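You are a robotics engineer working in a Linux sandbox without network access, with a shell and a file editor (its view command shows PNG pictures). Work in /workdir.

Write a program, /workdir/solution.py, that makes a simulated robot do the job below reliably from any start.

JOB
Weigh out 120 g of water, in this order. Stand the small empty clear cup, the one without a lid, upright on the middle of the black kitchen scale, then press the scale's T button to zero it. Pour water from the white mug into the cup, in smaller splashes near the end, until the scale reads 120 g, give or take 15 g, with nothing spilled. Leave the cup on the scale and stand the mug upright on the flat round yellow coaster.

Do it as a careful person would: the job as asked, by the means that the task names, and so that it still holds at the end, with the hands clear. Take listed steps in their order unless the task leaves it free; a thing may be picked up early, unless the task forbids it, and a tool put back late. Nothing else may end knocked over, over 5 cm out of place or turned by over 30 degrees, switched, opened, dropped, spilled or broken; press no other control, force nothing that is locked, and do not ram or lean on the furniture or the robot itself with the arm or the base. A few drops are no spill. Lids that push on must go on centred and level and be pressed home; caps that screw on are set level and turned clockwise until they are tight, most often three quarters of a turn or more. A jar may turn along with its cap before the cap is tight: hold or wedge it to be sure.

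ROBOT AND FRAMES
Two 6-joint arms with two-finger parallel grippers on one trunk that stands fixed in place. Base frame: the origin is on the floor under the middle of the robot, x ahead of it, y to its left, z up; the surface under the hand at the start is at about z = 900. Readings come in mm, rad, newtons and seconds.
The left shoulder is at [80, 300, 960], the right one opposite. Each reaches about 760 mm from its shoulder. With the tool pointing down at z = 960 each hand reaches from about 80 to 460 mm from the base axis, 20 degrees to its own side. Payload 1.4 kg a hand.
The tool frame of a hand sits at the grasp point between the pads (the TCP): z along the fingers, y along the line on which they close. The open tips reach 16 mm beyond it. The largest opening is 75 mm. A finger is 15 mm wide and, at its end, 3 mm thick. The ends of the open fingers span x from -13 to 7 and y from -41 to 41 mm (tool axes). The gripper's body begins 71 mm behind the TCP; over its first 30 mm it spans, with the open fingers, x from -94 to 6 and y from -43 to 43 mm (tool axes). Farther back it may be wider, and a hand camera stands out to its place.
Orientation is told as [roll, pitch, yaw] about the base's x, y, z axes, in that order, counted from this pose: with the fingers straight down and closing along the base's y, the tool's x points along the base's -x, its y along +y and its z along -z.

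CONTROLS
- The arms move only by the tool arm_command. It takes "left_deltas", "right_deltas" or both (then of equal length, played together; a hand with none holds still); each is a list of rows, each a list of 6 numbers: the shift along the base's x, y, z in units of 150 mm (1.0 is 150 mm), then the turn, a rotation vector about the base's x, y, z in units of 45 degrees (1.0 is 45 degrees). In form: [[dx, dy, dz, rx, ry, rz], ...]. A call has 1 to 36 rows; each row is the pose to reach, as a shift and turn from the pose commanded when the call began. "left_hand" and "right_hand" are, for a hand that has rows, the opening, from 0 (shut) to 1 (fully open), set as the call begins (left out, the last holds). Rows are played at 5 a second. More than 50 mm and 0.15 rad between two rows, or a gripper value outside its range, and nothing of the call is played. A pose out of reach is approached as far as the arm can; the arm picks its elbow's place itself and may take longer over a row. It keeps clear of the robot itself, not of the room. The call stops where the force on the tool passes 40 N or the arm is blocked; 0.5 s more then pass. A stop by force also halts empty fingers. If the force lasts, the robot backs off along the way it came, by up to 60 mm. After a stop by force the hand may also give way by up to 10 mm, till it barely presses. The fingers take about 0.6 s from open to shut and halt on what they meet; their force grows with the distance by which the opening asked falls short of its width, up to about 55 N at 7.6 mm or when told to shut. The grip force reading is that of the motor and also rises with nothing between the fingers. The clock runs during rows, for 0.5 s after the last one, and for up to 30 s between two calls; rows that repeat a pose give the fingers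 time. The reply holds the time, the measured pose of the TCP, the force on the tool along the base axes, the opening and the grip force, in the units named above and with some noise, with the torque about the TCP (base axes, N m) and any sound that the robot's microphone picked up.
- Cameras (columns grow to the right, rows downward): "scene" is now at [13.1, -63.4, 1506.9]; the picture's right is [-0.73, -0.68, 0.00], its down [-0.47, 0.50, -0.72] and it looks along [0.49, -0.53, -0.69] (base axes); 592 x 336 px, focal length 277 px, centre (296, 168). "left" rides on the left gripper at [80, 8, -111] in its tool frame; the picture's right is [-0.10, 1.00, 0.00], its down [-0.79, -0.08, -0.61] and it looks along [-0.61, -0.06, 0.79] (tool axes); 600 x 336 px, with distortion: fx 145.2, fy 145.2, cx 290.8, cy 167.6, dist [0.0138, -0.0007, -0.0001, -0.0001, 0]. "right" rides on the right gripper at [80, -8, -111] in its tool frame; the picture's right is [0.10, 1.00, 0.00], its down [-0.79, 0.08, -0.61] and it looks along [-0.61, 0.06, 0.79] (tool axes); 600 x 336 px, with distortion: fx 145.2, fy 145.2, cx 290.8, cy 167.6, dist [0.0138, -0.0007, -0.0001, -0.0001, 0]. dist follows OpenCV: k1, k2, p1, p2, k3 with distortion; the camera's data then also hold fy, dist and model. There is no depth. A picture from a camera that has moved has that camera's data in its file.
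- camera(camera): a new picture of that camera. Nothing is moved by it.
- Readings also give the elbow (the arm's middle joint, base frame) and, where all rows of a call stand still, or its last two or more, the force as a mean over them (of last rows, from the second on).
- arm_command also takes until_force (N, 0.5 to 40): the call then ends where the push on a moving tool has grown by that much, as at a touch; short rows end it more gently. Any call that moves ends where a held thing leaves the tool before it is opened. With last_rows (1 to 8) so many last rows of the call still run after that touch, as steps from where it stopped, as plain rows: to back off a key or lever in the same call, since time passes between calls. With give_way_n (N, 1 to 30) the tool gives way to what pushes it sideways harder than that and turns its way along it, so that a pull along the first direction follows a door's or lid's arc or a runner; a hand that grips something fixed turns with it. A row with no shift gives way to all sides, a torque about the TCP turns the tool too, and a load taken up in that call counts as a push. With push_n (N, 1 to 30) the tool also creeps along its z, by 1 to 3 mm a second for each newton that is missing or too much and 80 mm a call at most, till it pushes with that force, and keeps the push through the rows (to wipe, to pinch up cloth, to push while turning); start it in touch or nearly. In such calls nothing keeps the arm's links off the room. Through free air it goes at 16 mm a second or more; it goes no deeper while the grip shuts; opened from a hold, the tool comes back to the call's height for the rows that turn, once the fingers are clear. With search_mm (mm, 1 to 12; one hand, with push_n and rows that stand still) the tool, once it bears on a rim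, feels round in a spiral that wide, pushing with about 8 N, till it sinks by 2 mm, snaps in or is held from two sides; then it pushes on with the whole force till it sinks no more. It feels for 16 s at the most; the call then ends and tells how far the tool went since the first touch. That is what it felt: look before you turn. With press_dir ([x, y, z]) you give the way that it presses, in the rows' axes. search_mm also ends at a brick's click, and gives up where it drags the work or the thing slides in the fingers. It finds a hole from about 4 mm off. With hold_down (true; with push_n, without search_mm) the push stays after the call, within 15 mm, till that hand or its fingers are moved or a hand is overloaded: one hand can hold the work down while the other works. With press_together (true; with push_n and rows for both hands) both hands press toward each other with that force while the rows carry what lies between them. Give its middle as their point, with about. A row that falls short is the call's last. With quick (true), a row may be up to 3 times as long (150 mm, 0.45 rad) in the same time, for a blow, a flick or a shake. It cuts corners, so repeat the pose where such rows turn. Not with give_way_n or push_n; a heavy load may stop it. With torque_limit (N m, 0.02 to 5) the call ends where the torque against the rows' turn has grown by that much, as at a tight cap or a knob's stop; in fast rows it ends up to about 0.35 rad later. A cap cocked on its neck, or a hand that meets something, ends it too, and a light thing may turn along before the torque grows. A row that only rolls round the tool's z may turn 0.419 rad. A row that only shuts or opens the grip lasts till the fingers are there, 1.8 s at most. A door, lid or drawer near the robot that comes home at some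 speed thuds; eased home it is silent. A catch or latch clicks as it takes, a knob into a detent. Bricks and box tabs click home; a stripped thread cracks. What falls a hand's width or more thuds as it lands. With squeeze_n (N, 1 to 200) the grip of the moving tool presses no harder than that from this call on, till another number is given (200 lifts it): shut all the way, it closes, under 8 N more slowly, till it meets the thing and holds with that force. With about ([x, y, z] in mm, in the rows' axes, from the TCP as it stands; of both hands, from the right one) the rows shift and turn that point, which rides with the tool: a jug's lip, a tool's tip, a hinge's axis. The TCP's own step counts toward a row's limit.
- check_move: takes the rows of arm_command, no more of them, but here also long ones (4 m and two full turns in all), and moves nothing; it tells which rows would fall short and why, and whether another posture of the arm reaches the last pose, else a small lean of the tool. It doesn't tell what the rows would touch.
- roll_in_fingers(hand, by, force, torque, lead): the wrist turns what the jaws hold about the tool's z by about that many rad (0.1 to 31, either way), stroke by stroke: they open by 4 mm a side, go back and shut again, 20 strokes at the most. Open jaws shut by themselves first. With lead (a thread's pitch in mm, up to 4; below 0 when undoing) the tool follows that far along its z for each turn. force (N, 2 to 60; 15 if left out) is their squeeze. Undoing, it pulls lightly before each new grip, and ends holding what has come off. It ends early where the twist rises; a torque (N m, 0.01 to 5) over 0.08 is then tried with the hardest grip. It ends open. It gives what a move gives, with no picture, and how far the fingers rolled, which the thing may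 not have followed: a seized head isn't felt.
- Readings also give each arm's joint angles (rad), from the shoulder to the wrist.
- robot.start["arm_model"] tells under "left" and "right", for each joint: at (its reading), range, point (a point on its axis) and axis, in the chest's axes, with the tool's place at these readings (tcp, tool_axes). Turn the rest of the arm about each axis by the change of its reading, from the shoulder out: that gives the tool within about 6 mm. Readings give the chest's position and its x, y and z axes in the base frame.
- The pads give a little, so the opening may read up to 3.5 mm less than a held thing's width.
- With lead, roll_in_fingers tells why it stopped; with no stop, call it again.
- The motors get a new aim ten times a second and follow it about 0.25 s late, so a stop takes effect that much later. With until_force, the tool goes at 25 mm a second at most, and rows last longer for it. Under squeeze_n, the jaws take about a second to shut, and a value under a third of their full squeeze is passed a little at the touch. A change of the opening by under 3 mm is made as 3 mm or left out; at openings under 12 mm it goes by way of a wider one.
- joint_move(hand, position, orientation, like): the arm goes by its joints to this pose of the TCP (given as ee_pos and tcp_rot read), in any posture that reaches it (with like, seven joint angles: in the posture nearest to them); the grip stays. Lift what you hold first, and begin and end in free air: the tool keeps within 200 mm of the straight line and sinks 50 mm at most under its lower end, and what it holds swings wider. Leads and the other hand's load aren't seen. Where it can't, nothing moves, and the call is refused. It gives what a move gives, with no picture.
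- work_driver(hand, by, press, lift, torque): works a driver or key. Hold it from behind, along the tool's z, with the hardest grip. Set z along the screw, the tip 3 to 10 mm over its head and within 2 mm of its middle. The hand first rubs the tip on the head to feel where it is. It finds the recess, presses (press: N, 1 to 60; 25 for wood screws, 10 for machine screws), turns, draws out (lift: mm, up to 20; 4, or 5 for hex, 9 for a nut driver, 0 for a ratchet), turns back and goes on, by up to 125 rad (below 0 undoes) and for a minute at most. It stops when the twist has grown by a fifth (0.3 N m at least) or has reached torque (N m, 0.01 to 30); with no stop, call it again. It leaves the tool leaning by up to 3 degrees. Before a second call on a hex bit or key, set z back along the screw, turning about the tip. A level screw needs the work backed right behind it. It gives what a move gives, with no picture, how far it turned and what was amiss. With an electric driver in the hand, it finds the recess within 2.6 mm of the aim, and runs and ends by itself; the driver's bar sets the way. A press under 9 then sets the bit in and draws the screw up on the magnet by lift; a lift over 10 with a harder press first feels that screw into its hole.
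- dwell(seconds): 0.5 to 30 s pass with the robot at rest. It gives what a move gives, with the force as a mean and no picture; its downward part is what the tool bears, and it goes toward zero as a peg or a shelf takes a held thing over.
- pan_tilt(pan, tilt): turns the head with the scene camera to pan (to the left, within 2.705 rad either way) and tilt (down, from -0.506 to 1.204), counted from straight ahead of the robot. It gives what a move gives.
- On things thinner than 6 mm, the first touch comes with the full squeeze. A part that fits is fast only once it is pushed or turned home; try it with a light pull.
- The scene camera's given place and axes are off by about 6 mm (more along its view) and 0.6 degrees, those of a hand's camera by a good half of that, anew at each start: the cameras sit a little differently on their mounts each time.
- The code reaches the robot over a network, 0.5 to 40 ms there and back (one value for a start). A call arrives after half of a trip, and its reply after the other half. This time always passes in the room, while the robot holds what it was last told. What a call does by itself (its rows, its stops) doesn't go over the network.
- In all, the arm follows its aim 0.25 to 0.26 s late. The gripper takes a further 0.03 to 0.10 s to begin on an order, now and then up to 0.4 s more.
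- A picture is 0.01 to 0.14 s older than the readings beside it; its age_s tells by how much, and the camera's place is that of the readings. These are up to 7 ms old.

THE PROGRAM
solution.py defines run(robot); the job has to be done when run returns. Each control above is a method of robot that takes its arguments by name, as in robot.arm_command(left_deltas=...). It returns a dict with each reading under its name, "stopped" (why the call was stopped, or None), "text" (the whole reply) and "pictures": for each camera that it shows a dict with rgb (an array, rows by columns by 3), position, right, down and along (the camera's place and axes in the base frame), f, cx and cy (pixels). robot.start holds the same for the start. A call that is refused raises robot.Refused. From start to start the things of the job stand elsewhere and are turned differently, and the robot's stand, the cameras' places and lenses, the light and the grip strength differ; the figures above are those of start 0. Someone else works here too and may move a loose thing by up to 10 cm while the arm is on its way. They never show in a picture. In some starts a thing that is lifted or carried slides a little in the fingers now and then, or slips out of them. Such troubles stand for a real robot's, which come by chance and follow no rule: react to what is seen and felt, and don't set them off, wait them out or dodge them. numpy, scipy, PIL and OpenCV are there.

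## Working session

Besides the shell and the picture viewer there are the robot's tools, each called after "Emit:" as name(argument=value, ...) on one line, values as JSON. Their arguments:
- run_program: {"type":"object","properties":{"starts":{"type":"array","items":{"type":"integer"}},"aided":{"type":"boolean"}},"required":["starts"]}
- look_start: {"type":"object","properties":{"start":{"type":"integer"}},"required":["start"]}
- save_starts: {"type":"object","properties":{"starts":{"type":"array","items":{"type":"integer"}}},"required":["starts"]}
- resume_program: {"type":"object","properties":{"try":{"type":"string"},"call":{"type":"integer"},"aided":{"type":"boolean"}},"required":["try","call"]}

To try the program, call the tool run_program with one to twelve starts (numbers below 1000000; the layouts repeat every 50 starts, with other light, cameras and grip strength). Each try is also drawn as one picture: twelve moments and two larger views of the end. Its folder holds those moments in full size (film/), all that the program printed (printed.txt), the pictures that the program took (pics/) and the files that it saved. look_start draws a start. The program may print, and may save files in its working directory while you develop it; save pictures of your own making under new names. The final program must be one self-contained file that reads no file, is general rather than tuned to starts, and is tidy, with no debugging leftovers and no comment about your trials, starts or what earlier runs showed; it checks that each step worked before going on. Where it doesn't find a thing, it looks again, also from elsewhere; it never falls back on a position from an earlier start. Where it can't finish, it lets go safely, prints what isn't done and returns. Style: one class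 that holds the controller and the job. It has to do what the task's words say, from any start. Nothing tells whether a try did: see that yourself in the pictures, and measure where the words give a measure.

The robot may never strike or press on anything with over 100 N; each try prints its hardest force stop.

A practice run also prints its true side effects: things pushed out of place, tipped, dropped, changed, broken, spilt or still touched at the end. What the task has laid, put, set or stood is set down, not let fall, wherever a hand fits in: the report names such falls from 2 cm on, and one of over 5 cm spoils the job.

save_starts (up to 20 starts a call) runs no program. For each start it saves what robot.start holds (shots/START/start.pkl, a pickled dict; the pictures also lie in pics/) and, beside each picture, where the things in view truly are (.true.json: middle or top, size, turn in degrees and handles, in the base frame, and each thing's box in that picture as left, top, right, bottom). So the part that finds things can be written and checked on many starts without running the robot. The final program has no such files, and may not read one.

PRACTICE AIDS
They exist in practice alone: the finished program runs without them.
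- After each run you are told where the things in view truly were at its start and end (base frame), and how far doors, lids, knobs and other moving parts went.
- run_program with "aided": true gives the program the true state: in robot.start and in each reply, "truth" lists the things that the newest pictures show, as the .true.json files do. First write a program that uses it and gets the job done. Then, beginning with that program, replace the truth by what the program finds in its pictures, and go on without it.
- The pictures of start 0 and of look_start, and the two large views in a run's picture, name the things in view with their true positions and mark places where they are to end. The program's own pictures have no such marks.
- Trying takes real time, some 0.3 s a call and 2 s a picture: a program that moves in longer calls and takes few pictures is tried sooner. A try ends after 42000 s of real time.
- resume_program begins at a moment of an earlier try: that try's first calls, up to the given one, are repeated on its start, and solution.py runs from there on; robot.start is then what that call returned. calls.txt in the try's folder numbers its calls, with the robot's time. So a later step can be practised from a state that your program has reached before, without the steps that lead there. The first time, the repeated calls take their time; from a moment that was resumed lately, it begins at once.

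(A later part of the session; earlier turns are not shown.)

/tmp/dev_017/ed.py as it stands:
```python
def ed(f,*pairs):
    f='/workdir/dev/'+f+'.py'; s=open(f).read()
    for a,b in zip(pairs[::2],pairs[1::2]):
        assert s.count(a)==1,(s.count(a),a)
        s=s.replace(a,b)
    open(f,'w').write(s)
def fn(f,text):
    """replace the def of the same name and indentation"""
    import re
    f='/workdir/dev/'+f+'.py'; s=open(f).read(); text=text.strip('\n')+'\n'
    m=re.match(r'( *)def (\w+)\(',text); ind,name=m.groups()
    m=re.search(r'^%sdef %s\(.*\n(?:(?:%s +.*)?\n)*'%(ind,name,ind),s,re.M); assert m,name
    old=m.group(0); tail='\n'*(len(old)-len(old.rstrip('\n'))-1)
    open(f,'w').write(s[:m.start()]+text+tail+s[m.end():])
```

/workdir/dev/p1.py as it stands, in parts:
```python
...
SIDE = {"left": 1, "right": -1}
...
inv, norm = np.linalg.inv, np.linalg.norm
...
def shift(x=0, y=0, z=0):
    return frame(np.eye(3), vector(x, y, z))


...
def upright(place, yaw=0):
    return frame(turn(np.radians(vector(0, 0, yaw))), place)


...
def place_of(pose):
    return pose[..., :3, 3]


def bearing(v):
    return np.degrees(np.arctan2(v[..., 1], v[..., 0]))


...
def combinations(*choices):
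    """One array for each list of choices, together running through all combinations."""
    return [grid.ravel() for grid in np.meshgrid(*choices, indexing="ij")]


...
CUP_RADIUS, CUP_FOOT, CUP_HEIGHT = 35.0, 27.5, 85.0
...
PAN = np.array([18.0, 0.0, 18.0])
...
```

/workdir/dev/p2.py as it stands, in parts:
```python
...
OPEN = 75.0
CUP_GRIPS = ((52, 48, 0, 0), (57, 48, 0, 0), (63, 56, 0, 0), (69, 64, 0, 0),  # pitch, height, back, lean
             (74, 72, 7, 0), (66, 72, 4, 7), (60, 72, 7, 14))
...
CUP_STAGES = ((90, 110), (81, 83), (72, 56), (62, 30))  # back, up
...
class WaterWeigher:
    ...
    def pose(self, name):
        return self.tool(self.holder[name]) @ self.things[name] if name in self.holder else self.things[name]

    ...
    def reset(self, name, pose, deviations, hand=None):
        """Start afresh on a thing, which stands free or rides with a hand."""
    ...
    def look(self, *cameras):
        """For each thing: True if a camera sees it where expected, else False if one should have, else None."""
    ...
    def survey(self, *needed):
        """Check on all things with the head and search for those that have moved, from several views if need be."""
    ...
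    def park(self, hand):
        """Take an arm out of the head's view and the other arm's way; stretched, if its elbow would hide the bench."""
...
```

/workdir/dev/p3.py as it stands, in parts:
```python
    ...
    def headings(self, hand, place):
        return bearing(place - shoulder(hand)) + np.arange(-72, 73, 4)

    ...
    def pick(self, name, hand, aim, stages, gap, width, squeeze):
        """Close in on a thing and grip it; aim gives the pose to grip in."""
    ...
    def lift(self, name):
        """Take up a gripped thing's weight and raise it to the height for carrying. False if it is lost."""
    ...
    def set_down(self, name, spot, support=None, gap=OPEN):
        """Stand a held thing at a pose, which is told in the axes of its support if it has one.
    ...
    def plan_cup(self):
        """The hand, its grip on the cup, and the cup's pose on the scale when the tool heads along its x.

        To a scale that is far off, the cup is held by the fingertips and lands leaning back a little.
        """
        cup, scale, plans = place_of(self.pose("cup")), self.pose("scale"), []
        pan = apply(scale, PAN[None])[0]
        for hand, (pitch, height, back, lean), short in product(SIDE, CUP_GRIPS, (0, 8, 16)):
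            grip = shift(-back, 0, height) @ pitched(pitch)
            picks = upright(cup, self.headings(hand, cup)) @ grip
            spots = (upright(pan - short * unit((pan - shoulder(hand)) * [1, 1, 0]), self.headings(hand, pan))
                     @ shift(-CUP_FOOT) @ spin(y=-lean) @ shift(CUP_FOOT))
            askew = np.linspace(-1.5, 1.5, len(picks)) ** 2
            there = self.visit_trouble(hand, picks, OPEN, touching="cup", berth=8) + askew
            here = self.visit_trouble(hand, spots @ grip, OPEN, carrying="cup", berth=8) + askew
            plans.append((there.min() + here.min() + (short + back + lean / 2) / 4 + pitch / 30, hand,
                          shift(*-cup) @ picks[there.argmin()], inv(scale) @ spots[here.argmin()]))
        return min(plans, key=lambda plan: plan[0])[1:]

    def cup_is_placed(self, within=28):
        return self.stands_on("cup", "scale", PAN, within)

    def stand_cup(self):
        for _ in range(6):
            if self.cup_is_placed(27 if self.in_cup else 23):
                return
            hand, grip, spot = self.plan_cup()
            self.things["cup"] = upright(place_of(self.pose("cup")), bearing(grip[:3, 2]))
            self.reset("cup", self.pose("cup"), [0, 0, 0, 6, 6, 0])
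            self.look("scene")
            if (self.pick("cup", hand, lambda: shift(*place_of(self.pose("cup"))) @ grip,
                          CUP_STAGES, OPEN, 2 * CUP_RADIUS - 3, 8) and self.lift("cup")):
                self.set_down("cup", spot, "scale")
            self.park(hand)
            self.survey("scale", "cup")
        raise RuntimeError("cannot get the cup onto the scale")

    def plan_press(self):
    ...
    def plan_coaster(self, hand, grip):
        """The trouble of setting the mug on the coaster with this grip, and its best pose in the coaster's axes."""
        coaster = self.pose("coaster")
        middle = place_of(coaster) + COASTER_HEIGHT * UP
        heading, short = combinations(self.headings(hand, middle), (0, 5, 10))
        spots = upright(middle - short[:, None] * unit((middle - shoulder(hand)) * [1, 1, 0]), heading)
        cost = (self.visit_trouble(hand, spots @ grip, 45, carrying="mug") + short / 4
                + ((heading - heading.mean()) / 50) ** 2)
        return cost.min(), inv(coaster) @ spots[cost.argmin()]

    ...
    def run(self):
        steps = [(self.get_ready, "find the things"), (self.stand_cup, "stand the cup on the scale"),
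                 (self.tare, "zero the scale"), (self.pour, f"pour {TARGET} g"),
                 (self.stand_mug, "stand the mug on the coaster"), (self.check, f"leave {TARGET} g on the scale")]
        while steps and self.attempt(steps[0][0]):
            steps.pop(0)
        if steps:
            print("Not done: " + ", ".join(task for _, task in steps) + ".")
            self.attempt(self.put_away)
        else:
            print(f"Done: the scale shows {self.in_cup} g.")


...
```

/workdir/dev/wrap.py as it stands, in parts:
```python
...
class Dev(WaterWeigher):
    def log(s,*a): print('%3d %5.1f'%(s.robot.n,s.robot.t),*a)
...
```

```bash
cd /workdir; ./build final; for s in 243 229 240 217; do echo == $s; grep -E "    L |let_go|survey|settle" runs/028_start$s/printed.txt | grep -A4 -B12 -E "let_go cup" | cut -c1-190; done
```

```text
1499 solution.py
== 243
 49  59.5     L move carry est [655.  -8. 939.] true ([660.0, -14.0, 967.0], 3, 922.0) cmd-read [-3. -2.  2.] F [3.9, -2.2, 0.2]
 50  60.6     L move urge est [658. -12. 933.] true ([660.0, -16.0, 962.0], 2, 917.0) cmd-read [-4. -0. -3.] F [6.8, -3.6, 1.5]
 51  61.8     L move urge est [657. -11. 933.] true ([660.0, -16.0, 962.0], 2, 917.0) cmd-read [-4.  0. -4.] F [4.7, -2.4, 1.0]
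 52  62.9     L move urge est [654.  -9. 932.] true ([657.0, -15.0, 961.0], 1, 918.0) cmd-read [-1. -1. -5.] F [-4.2, 1.2, -1.9]
 53  64.1     L move urge est [655. -10. 931.] true ([657.0, -15.0, 961.0], 1, 918.0) cmd-read [-1. -2. -9.] F [1.7, -0.6, 2.6]
 53  64.1   settle True left 4 [ 0.1 -0.2 -3.4] [0.  0.2 0.1]
 54  65.6     L move set_down est [658. -13. 930.] true ([659.0, -16.0, 961.0], 1, 918.0) cmd-read [ -3.   1. -20.] F [1.1, -0.2, 3.1]
 55  67.0     L move urge est [661. -13. 930.] true ([660.0, -17.0, 961.0], 1, 918.0) cmd-read [ -5.   2. -20.] F [2.1, -2.3, 4.4]
 56  68.1     L move urge est [661. -13. 929.] true ([660.0, -17.0, 961.0], 1, 918.0) cmd-read [ -7.   2. -22.] F [2.4, -1.5, 5.4]
 57  69.5     L move urge est [661. -10. 931.] true ([661.0, -17.0, 962.0], 3, 917.0) cmd-read [ -6.   3. -16.] F [-7.5, 3.8, -1.2]
 57  69.5   settle False left 3 [ -7.    0.6 -12.8] [-0.5 -0.9  0. ]
 58  70.6     L exert set_down est [661. -10. 931.] true ([662.0, -17.0, 962.0], 3, 917.0) cmd-read [ -6.   3. -16.] F [-7.0, 3.3, 0.6]
 58  70.6 let_go cup ([662.0, -17.0, 962.0], 3, [917.0, 1007.0]) [-7.0, 3.3, 0.6]
 59  72.4     L let_go let_go est [662. -12. 934.] true ([662.0, -17.0, 961.0], 0, 918.0) cmd-read [ -7.   4. -20.] F [-0.5, -0.3, -0.5]
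 60  74.5     L move let_go est [661. -10. 918.] true ([662.0, -17.0, 961.0], 0, 918.0) cmd-read [-2.  2. 15.] F [4.1, -3.5, 0.5]
 61  75.9     L move let_go est [661. -10. 918.] true ([662.0, -17.0, 961.0], 0, 918.0) cmd-read [-2.  1. 16.] F [1.5, -1.2, -1.1]
 63  82.1 survey ['scale', 'cup'] -> None  sc+100/0 co+100/0 mu+83/0 cu+64/1 cup[-2  3  0] mug[ 0 -2  0] yaw+0
== 229
  8  13.1 survey ['scale'] -> None  sc+92/1 co+100/0 mu+97/1 cu+100/0 cup[2 2 0] mug[ 7 20  0] yaw+51
 10  20.3 survey ['scale', 'coaster', 'mug', 'cup'] -> None  sc+94/0 co+100/0 mu+97/0 cu+100/0 cup[3 2 0] mug[ 7 18  0] yaw+51
 27  34.8   settle True left 3 [ 1.  -0.1  1.7] [-0.2 -0.3 -0.1]
 34  45.8     L move carry est [569. 255. 936.] true ([576.0, 263.0, 980.0], 1, 937.0) cmd-read [ 2. -3. -3.] F [-2.3, 2.0, -0.5]
 38  49.7     L move carry est [614. 179. 940.] true ([621.0, 185.0, 984.0], 2, 940.0) cmd-read [ 0. -3. -4.] F [-5.0, 2.0, -1.7]
 42  54.2     L move carry est [644.  85. 941.] true ([652.0, 90.0, 985.0], 5, 939.0) cmd-read [-0. -3. -4.] F [-5.5, 3.1, -1.3]
 46  55.7     L move carry est [646.  85. 940.] true ([653.0, 86.0, 983.0], 6, 936.0) cmd-read [-1. -1. -1.] F [2.8, -0.8, 0.9]
 47  57.1     L move urge est [644.  83. 931.] true ([652.0, 86.0, 974.0], 6, 928.0) cmd-read [ -0.  -0. -10.] F [-1.0, 0.1, 1.3]
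 48  58.2     L move urge est [645.  85. 929.] true ([653.0, 87.0, 971.0], 6, 925.0) cmd-read [-0. -0. -7.] F [-0.4, 0.2, 2.0]
 49  59.8     L move set_down est [645.  85. 920.] true ([653.0, 87.0, 963.0], 6, 917.0) cmd-read [-0. -1. -9.] F [3.1, -0.9, 4.0]
 50  60.9     L exert set_down est [645.  85. 920.] true ([653.0, 87.0, 963.0], 6, 917.0) cmd-read [-0. -1. -9.] F [0.1, -0.5, 2.9]
 50  60.9 let_go cup ([653.0, 87.0, 963.0], 6, [917.0, 1010.0]) [0.1, -0.5, 2.9]
 51  62.5     L let_go let_go est [645.  85. 920.] true ([660.0, 87.0, 961.0], 0, 918.0) cmd-read [-0. -1. -9.] F [-0.2, -0.7, 1.0]
 52  64.6     L move let_go est [645.  85. 918.] true ([660.0, 87.0, 961.0], 0, 918.0) cmd-read [-2. -1.  5.] F [5.1, -1.2, 0.3]
 53  66.0     L move let_go est [645.  85. 918.] true ([660.0, 87.0, 961.0], 0, 918.0) cmd-read [-5. -1.  2.] F [8.7, -2.5, 1.3]
 55  71.8 survey ['scale', 'cup'] -> None  sc+100/0 co+100/0 mu+95/0 cu+77/2 cup[-4  2  0] mug[ 6 15  0] yaw+48
== 240
 42  54.1   settle True left 3 [ 0.  -0.   1.6] [-0.  -0.  -0.2]
 49  65.0     L move carry est [659. 180. 938.] true ([661.0, 184.0, 979.0], 1, 935.0) cmd-read [ 3. -4. -4.] F [-7.0, 3.3, -1.4]
 53  69.1     L move carry est [651.  88. 943.] true ([653.0, 91.0, 984.0], 2, 940.0) cmd-read [ 2. -3. -3.] F [-5.6, 3.5, -2.0]
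 57  70.6     L move carry est [649.  88. 941.] true ([651.0, 90.0, 983.0], 1, 939.0) cmd-read [ 1. -4. -4.] F [0.3, -1.1, -0.3]
 58  72.0     L move urge est [650.  87. 930.] true ([652.0, 88.0, 973.0], 2, 928.0) cmd-read [ 0. -2. -8.] F [0.5, 0.5, 1.6]
 59  73.1     L move urge est [651.  89. 925.] true ([653.0, 90.0, 968.0], 2, 924.0) cmd-read [ 1. -3. -1.] F [-6.1, 2.7, -1.2]
 60  74.2     L move urge est [654.  86. 930.] true ([655.0, 87.0, 974.0], 3, 929.0) cmd-read [-1. -1. -2.] F [-5.0, 2.6, -1.9]
 61  75.4     L move urge est [650.  88. 924.] true ([652.0, 89.0, 966.0], 2, 922.0) cmd-read [-1. -2.  4.] F [8.4, -3.3, 1.5]
 62  76.5     L move urge est [651.  88. 924.] true ([652.0, 88.0, 966.0], 2, 922.0) cmd-read [-0. -2.  8.] F [4.5, -1.3, -0.7]
 62  76.5   settle True left 5 [ 0.1 -0.5  3.5] [-0.1 -0.4 -0.1]
 63  78.0     L move set_down est [652.  87. 920.] true ([653.0, 86.0, 963.0], 3, 918.0) cmd-read [-1. -1. -6.] F [-2.9, 1.1, -0.5]
 64  79.1     L exert set_down est [652.  86. 920.] true ([653.0, 86.0, 963.0], 3, 918.0) cmd-read [-1. -0. -7.] F [-0.1, -0.7, 1.3]
 64  79.1 let_go cup ([653.0, 86.0, 963.0], 3, [918.0, 1007.0]) [-0.1, -0.7, 1.3]
 65  80.9     L let_go let_go est [652.  86. 920.] true ([654.0, 86.0, 961.0], 0, 918.0) cmd-read [-1. -1. -6.] F [-1.7, 1.4, 0.2]
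 66  83.0     L move let_go est [652.  86. 918.] true ([650.0, 89.0, 961.0], 0, 918.0) cmd-read [-5. -3.  2.] F [5.2, -2.1, -0.4]
 67  84.3     L move let_go est [652.  86. 918.] true ([650.0, 89.0, 961.0], 0, 918.0) cmd-read [-6. -1.  0.] F [3.0, -0.7, -0.4]
 69  90.1 survey ['scale', 'cup'] -> None  sc+100/0 co+100/0 mu+83/0 cu+83/0 cup[1 0 0] mug[-1 -2  0] yaw-2
== 217
  8  13.1 survey ['scale'] -> None  sc+100/0 co+98/0 mu+79/0 cu+98/0 cup[-3  1  0] mug[ 3 -3  0] yaw+0
 10  20.2 survey ['scale', 'coaster', 'mug', 'cup'] -> None  sc+100/0 co+100/0 mu+80/0 cu+100/0 cup[-3  1  0] mug[ 3 -3  0] yaw+0
 31  43.5     L move carry est [549. 147. 933.] true ([557.0, 158.0, 977.0], 1, 934.0) cmd-read [ 1. -4. -1.] F [-3.9, 1.3, -1.3]
 35  48.1     L move carry est [583.  50. 936.] true ([590.0, 58.0, 979.0], 2, 935.0) cmd-read [ 1. -3. -2.] F [-4.3, 2.5, -1.0]
 39  51.3     L move carry est [592.  -4. 936.] true ([598.0, 3.0, 980.0], 2, 936.0) cmd-read [ 1. -4. -2.] F [-5.3, 3.4, -1.7]
 43  54.8     L move carry est [594. -63. 938.] true ([600.0, -60.0, 980.0], 2, 936.0) cmd-read [ 0. -5. -1.] F [-5.4, 3.5, -1.6]
 47  56.3     L move carry est [596. -65. 937.] true ([600.0, -62.0, 979.0], 2, 936.0) cmd-read [-2. -3.  6.] F [4.6, -3.5, 0.4]
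 48  57.4     L move urge est [596. -66. 932.] true ([600.0, -63.0, 975.0], 2, 931.0) cmd-read [-1. -2. -8.] F [-0.1, 1.3, 0.3]
 49  58.5     L move urge est [596. -65. 928.] true ([600.0, -63.0, 972.0], 2, 928.0) cmd-read [-1. -1. -7.] F [-4.8, 2.9, 0.3]
 50  60.0     L move set_down est [596. -66. 920.] true ([600.0, -63.0, 963.0], 2, 919.0) cmd-read [-1. -1. -9.] F [-0.7, -0.4, 2.8]
 51  61.2     L exert set_down est [596. -66. 920.] true ([600.0, -63.0, 963.0], 2, 919.0) cmd-read [-1. -1. -9.] F [-0.1, -0.3, 1.7]
 51  61.2 let_go cup ([600.0, -63.0, 963.0], 2, [919.0, 1007.0]) [-0.1, -0.3, 1.7]
 52  62.7     L let_go let_go est [596. -65. 919.] true ([601.0, -63.0, 961.0], 0, 918.0) cmd-read [-1. -1. -8.] F [-2.2, 0.6, 0.3]
 53  64.8     L move let_go est [596. -66. 918.] true ([601.0, -63.0, 961.0], 0, 918.0) cmd-read [-2.  2.  6.] F [3.7, -3.7, 0.6]
 54  66.1     L move let_go est [596. -66. 918.] true ([601.0, -63.0, 961.0], 0, 918.0) cmd-read [-4.  2.  2.] F [3.6, -3.3, -0.6]
 56  72.5 survey ['scale', 'cup'] -> None  sc+100/0 co+100/0 mu+86/0 cu+94/1 cup[1 0 0] mug[ 1 -3  0] yaw+0
```

```bash
cd /workdir && for s in 240 217 226; do echo == $s; grep -E "    L |let_go|survey|settle|look" runs/028_start$s/printed.txt | tail -19 | cut -c1-200; done
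```

```text
== 240
 80 100.3   look S sc+100/0 co+100/0 mu+83/0 cu+81/0 |R f52[-2.7  0.  -3.6] o69:0/0.1 sc+91/0 co+87/0 mu+66/0   E  cup[1 1 0] mug[-2 -2  0] yaw-1
 83 102.0   look S sc+100/0 co+100/0 mu+83/0 cu+83/0 |R f52[-2.7  0.1 -3.7] o65:0/0.0 sc+90/0 co+74/0 mu+65/0   E  cup[1 1 0] mug[-2 -2  0] yaw-1
 86 103.7   look S sc+100/0 co+100/0 mu+83/0 cu+81/0 |R f57[-2.7  0.2 -4. ] o66:0/0.1 sc+65/0 co+59/0 mu+67/0   E  cup[1 1 0] mug[-2 -2  0] yaw-1
 97 116.5   look R o60:2/0.4 sc+68/0 co+72/0 mu+85/0 |S sc+100/0 co+83/0 mu+68/2 cu+77/0   E  cup[1 1 0] mug[-3 -3 -1] (-61 72 68) tilt 1.3/1 yaw+0
 98 122.6     L move carry est [ 699. -128.  952.] true ([679.0, -133.0, 1009.0], 1, 953.0) cmd-read [ 9.  3. 35.] F [-3.0, -0.2, -2.9]
101 122.6   look R o53:0/0.0 sc-41/1 co+92/1 mu+81/0 cu+51/0 |S sc+100/0 mu+67/1 cu+79/0   E  cup[1 0 0] mug[-1 -3  0] (-60 71 68) tilt 2.4/1 yaw+0
102 128.7     L move carry est [ 787. -190.  932.] true ([765.0, -185.0, 986.0], 2, 929.0) cmd-read [10.  3. 41.] F [-9.9, -2.2, -4.5]
105 128.7   look R o67:1/0.3 sc?0/0 co+78/0 mu+89/0 cu+57/1 |S sc+100/0 co+100/0 mu+68/0 cu+77/0   E  cup[ 2  0 -1] mug[-3 -3  2] (-58 71 68) tilt 1.2/2 yaw+0
106 130.2     L move carry est [ 787. -189.  931.] true ([765.0, -185.0, 985.0], 3, 927.0) cmd-read [10.  2. 41.] F [-12.7, -2.6, -6.3]
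107 131.5     L move urge est [ 788. -192.  917.] true ([767.0, -186.0, 971.0], 3, 912.0) cmd-read [ 9.  2. 39.] F [0.6, 0.9, -0.7]
108 132.7     L move urge est [ 786. -190.  914.] true ([766.0, -186.0, 968.0], 4, 909.0) cmd-read [ 9.  3. 47.] F [1.1, 0.1, -1.6]
109 134.2     L move set_down est [ 789. -190.  908.] true ([767.0, -185.0, 961.0], 3, 904.0) cmd-read [ 9.  3. 39.] F [2.5, 0.3, 0.0]
110 135.5     L exert set_down est [ 789. -190.  905.] true ([768.0, -185.0, 961.0], 2, 904.0) cmd-read [-2.  1. -8.] F [5.9, -0.1, 2.6]
110 135.5 let_go mug ([768.0, -185.0, 961.0], 2, [904.0, 1018.0]) [5.9, -0.1, 2.6]
111 138.1     L let_go let_go est [ 789. -190.  906.] true ([770.0, -184.0, 959.0], 0, 904.0) cmd-read [-2.  1. -8.] F [-1.1, 0.2, 0.8]
112 140.2     L move let_go est [ 789. -190.  904.] true ([770.0, -184.0, 959.0], 0, 904.0) cmd-read [ 0.  0. 14.] F [5.6, -0.3, -0.5]
113 141.5     L move let_go est [ 789. -190.  904.] true ([770.0, -184.0, 959.0], 0, 904.0) cmd-read [-1. -0. 10.] F [4.9, -0.7, 0.6]
115 147.1 survey ['mug'] -> None  sc+100/0 co+100/0 mu+76/1 cu+79/0 cup[ 2  0 -1] mug[ 1 -2  0] yaw+0
116 147.1 survey ['scale', 'cup'] -> None  sc+100/0 co+100/0 mu+79/0 cu+77/0 cup[ 2  0 -1] mug[ 2 -2  0] yaw+0
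== 217
 90 114.9   look S sc+100/0 co+100/0 mu+76/0 cu+96/0 |R f59[-0.5  1.3 -3. ] o81:1/0.1 sc+96/0 co+100/0 mu+77/1 cu+57/0   E  cup[ 2 -1 -1] mug[-2 -1  0] yaw-1
 93 116.6   look S sc+100/0 co+100/0 mu+75/0 cu+88/0 |R f57[-0.5  1.4 -3.2] o77:0/0.1 sc+96/0 co+98/0 mu+81/0 cu+69/0   E  cup[ 2 -1 -1] mug[-2 -1  0] yaw+0
 96 118.2   look S sc+100/0 co+100/0 mu+73/0 cu+92/0 |R f61[-0.6  1.4 -3.2] o67:0/0.1 sc+80/0 co+63/0 mu+82/0   E  cup[ 2 -1 -1] mug[-2 -1  0] yaw+0
105 128.5   look R o90:2/0.4 sc+100/0 co+98/0 mu+76/0 |S sc+100/0 co+96/0 mu+62/1 cu+96/0   E  cup[ 2 -1 -1] mug[-1 -2 -2] (-61 63 60) tilt 1.0/1 yaw+0
106 133.2     L move carry est [ 602. -267.  929.] true ([583.0, -264.0, 980.0], 7, 917.0) cmd-read [19.  1. 34.] F [-4.9, -1.0, -4.3]
109 133.2   look R o85:1/0.1 sc+71/0 co+92/0 mu+95/0 cu+40/0 |S sc+100/0 mu+80/0 cu+90/0   E  cup[ 1 -1 -1] mug[-2 -3  0] (-57 62 65) tilt 5.5/7 yaw+0
110 137.9     L move carry est [ 702. -328.  927.] true ([686.0, -316.0, 979.0], 2, 922.0) cmd-read [17.  1. 41.] F [-6.6, -0.8, -4.8]
113 137.9   look R o68:1/0.1 sc?0/0 co+75/0 mu+93/0 cu?33/0 |S sc+100/0 co+100/0 mu+62/0 cu+96/0   E  cup[ 2 -1 -1] mug[-3 -4  2] (-55 62 64) tilt 0.7/2 yaw+0
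114 139.4     L move carry est [ 702. -329.  926.] true ([686.0, -317.0, 980.0], 3, 922.0) cmd-read [16. -2. 38.] F [-6.6, 0.0, -4.0]
115 140.7     L move urge est [ 706. -329.  919.] true ([690.0, -317.0, 972.0], 2, 914.0) cmd-read [12. -2. 31.] F [0.4, -0.2, -1.5]
116 141.8     L move urge est [ 704. -329.  912.] true ([688.0, -316.0, 965.0], 3, 907.0) cmd-read [14. -2. 37.] F [0.6, -0.2, -1.1]
117 143.3     L move set_down est [ 706. -329.  908.] true ([690.0, -316.0, 961.0], 2, 904.0) cmd-read [12. -2. 32.] F [0.8, 0.1, -0.8]
118 144.7     L exert set_down est [ 706. -329.  906.] true ([690.0, -316.0, 961.0], 2, 904.0) cmd-read [-2. -2. -8.] F [-2.6, 1.4, 1.8]
118 144.7 let_go mug ([690.0, -316.0, 961.0], 2, [904.0, 1018.0]) [-2.6, 1.4, 1.8]
119 147.4     L let_go let_go est [ 706. -328.  906.] true ([691.0, -316.0, 959.0], 0, 904.0) cmd-read [-2. -3. -8.] F [-1.2, 0.4, 0.1]
120 149.5     L move let_go est [ 706. -329.  904.] true ([691.0, -316.0, 959.0], 0, 904.0) cmd-read [-4. -1.  7.] F [4.4, 0.5, 0.0]
121 150.9     L move let_go est [ 706. -329.  904.] true ([691.0, -316.0, 959.0], 0, 904.0) cmd-read [-4. -1.  5.] F [4.9, 0.5, 1.0]
123 155.2 survey ['mug'] -> None  sc+100/0 co+96/0 mu+89/1 cu+94/0 cup[ 2 -1 -1] mug[ 1 -4  0] yaw+0
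124 155.2 survey ['scale', 'cup'] -> None  sc+100/0 co+100/0 mu+88/0 cu+90/0 cup[ 2 -1 -1] mug[ 2 -4  0] yaw+0
== 226
 63  79.0   look S sc+100/0 co+100/0 mu+89/0 cu+81/0 |R f61[ 1.4  0.4 -6.4] o69:1/0.1 sc+78/0 co+71/0 mu+80/0 cu+51/0   E  cup[1 1 0] mug[-1 -2  0] yaw-1
 66  80.6   look S sc+100/0 co+100/0 mu+85/0 cu+79/0 |R f65[ 1.5  0.5 -6.9] o66:0/0.1 sc+75/0 co+55/0 mu+81/0 cu?40/0   E  cup[1 1 0] mug[-1 -2  0] yaw-1
 69  82.2   look S sc+100/0 co+100/0 mu+83/0 cu+77/0 |R f64[ 1.6  0.6 -7.3] o68:0/0.1 sc+70/0 co+61/0 mu+80/0 cu?10/0   E  cup[1 1 0] mug[-1 -2  0] yaw+0
 78  92.4   look R o83:1/0.2 sc+85/0 co+67/0 mu+81/0 cu?36/0 |S sc+100/0 co+95/0 mu+84/1 cu+83/0   E  cup[2 0 0] mug[-1 -2  0] (-61 65 60) tilt 0.2/0 yaw+0
 79  97.3     L move carry est [ 625. -288.  933.] true ([594.0, -285.0, 986.0], 4, 927.0) cmd-read [17.  3. 32.] F [-5.3, -0.2, -3.8]
 82  97.3   look R o82:2/0.4 sc+70/0 co+82/0 mu+93/0 cu+50/0 |S sc+100/0 co+100/0 mu+75/2 cu+83/0   E  cup[2 0 0] mug[ 0 -3  1] (-59 66 62) tilt 2.2/4 yaw+0
 83 102.1     L move carry est [ 716. -318.  929.] true ([686.0, -306.0, 983.0], 2, 926.0) cmd-read [15.  2. 35.] F [-6.3, -0.6, -5.3]
 86 102.1   look R o79:2/0.2 sc-50/0 co+90/0 mu+95/0 cu+47/0 |S sc+100/0 co+100/0 mu+72/1 cu+86/0   E  cup[ 1  1 -1] mug[-1 -3  1] (-56 66 62) tilt 0.7/2 yaw+0
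 87 103.6     L move carry est [ 716. -320.  929.] true ([688.0, -307.0, 983.0], 2, 926.0) cmd-read [14. -2. 34.] F [-7.0, 0.5, -4.6]
 88 105.0     L move urge est [ 717. -319.  917.] true ([689.0, -307.0, 971.0], 2, 914.0) cmd-read [13. -1. 30.] F [0.3, 0.6, -0.5]
 89 106.1     L move urge est [ 716. -317.  913.] true ([688.0, -307.0, 968.0], 2, 910.0) cmd-read [14. -1. 34.] F [-0.1, 0.6, -1.4]
 90 107.6     L move set_down est [ 717. -316.  907.] true ([688.0, -307.0, 961.0], 2, 904.0) cmd-read [14. -1. 31.] F [0.5, -0.6, 0.4]
 91 108.9     L exert set_down est [ 717. -316.  904.] true ([689.0, -307.0, 960.0], 1, 904.0) cmd-read [-1. -1. -6.] F [-0.3, -1.1, 3.8]
 91 108.9 let_go mug ([689.0, -307.0, 960.0], 1, [904.0, 1017.0]) [-0.3, -1.1, 3.8]
 92 111.0     L let_go let_go est [ 717. -316.  902.] true ([689.0, -307.0, 959.0], 0, 904.0) cmd-read [-1. -1. -4.] F [-4.0, -0.1, 0.2]
 93 113.2     L move let_go est [ 717. -316.  904.] true ([689.0, -307.0, 959.0], 0, 904.0) cmd-read [-2. -1.  6.] F [5.2, -0.9, 0.5]
 94 114.5     L move let_go est [ 717. -316.  904.] true ([689.0, -307.0, 959.0], 0, 904.0) cmd-read [-5.  1.  4.] F [4.4, 0.4, -0.1]
 96 119.0 survey ['mug'] -> None  sc+100/0 co+97/0 mu+79/0 cu+83/0 cup[ 1  1 -1] mug[ 1 -2  0] yaw+0
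 97 119.0 survey ['scale', 'cup'] -> None  sc+100/0 co+100/0 mu+79/0 cu+79/0 cup[ 2  0 -1] mug[ 1 -2  0] yaw+0
```

```bash
cd /workdir && mkdir -p bak026 && cp dev/p1.py dev/p2.py dev/p3.py bak026/ && ./py - <<'E'
from ed import *
ed('p3','product(SIDE, CUP_GRIPS, (0, 8, 16))','product(SIDE, CUP_GRIPS, (3, 8, 16))',
 'combinations(self.headings(hand, middle), (0, 5, 10))','combinations(self.headings(hand, middle), (5, 10))',
 '''        To a scale that is far off, the cup is held by the fingertips and lands leaning back a little.
''','''        The aim is a little short, since what the soft arm sets down slides onward. To a scale that is far off,
        the cup is held by the fingertips and lands leaning back.
''',
 '''    def stand_cup(self):
        for _ in range(6):
            if self.cup_is_placed(27 if self.in_cup else 23):
                return
            hand, grip, spot = self.plan_cup()
            self.things["cup"] = upright(place_of(self.pose("cup")), bearing(grip[:3, 2]))
            self.reset("cup", self.pose("cup"), [0, 0, 0, 6, 6, 0])
            self.look("scene")
            if (self.pick("cup", hand, lambda: shift(*place_of(self.pose("cup"))) @ grip,
                          CUP_STAGES, OPEN, 2 * CUP_RADIUS - 3, 8) and self.lift("cup")):
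                self.set_down("cup", spot, "scale")
            self.park(hand)
            self.survey("scale", "cup")
        raise RuntimeError("cannot get the cup onto the scale")
''','''    def move_cup(self, hand, grip, spot):
        self.reset("cup", upright(place_of(self.pose("cup")), bearing(grip[:3, 2])), [0, 0, 0, 6, 6, 0])
        self.look("scene")
        if (self.pick("cup", hand, lambda: shift(*place_of(self.pose("cup"))) @ grip,
                      CUP_STAGES, OPEN, 2 * CUP_RADIUS - 3, 8) and self.lift("cup")):
            self.set_down("cup", spot, "scale")
        self.park(hand)
        self.survey("scale", "cup")

    def stand_cup(self):
        for _ in range(6):
            if self.cup_is_placed(27 if self.in_cup else 23):
                return
            self.move_cup(*self.plan_cup())
        raise RuntimeError("cannot get the cup onto the scale")

    def centre_cup(self):
        """Stand the cup on the scale, and set it right if it lands clearly farther from the middle than aimed."""
        self.stand_cup()
        hand, grip, spot = self.plan_cup()
        if not self.cup_is_placed(norm(place_of(spot) - PAN) + 9):
            self.move_cup(hand, grip, spot)
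            self.stand_cup()
''',
 '(self.stand_cup, "stand the cup on the scale")','(self.centre_cup, "stand the cup on the scale")')
E
cat > dev/again.py <<'E'
def _pour(s):
    s.in_cup=120
Dev.pour=_pour; Dev.tare=lambda s:None
def _off(s,tag):
    T=s.robot.truth; s.log('OFF',tag,'est',(place_of(inv(s.pose('scale'))@s.pose('cup'))-PAN)[:2],'true',np.subtract(T['rinsing cup']['centre'],T['kitchen scale pan']['top'])[:2])
def _centre(s):
    s.stand_cup(); _off(s,'first')
    hand,grip,spot=s.plan_cup(); s.log('OFF plan',hand,place_of(spot)-PAN)
    s.move_cup(hand,grip,spot); _off(s,'second'); s.stand_cup()
Dev.centre_cup=_centre
_tm=Dev.take_mug
def _take(s):
    h=_tm(s); s.in_mug=s.in_mug or 330; return h
Dev.take_mug=_take
E
./build again
```

```text
1629 solution.py
```

```bash
cd /workdir && wc -l solution.py && grep -c "centre_cup" solution.py && ls runs | tail -3
```

```text
1629 solution.py
3
028_start234
028_start240
028_start243
```

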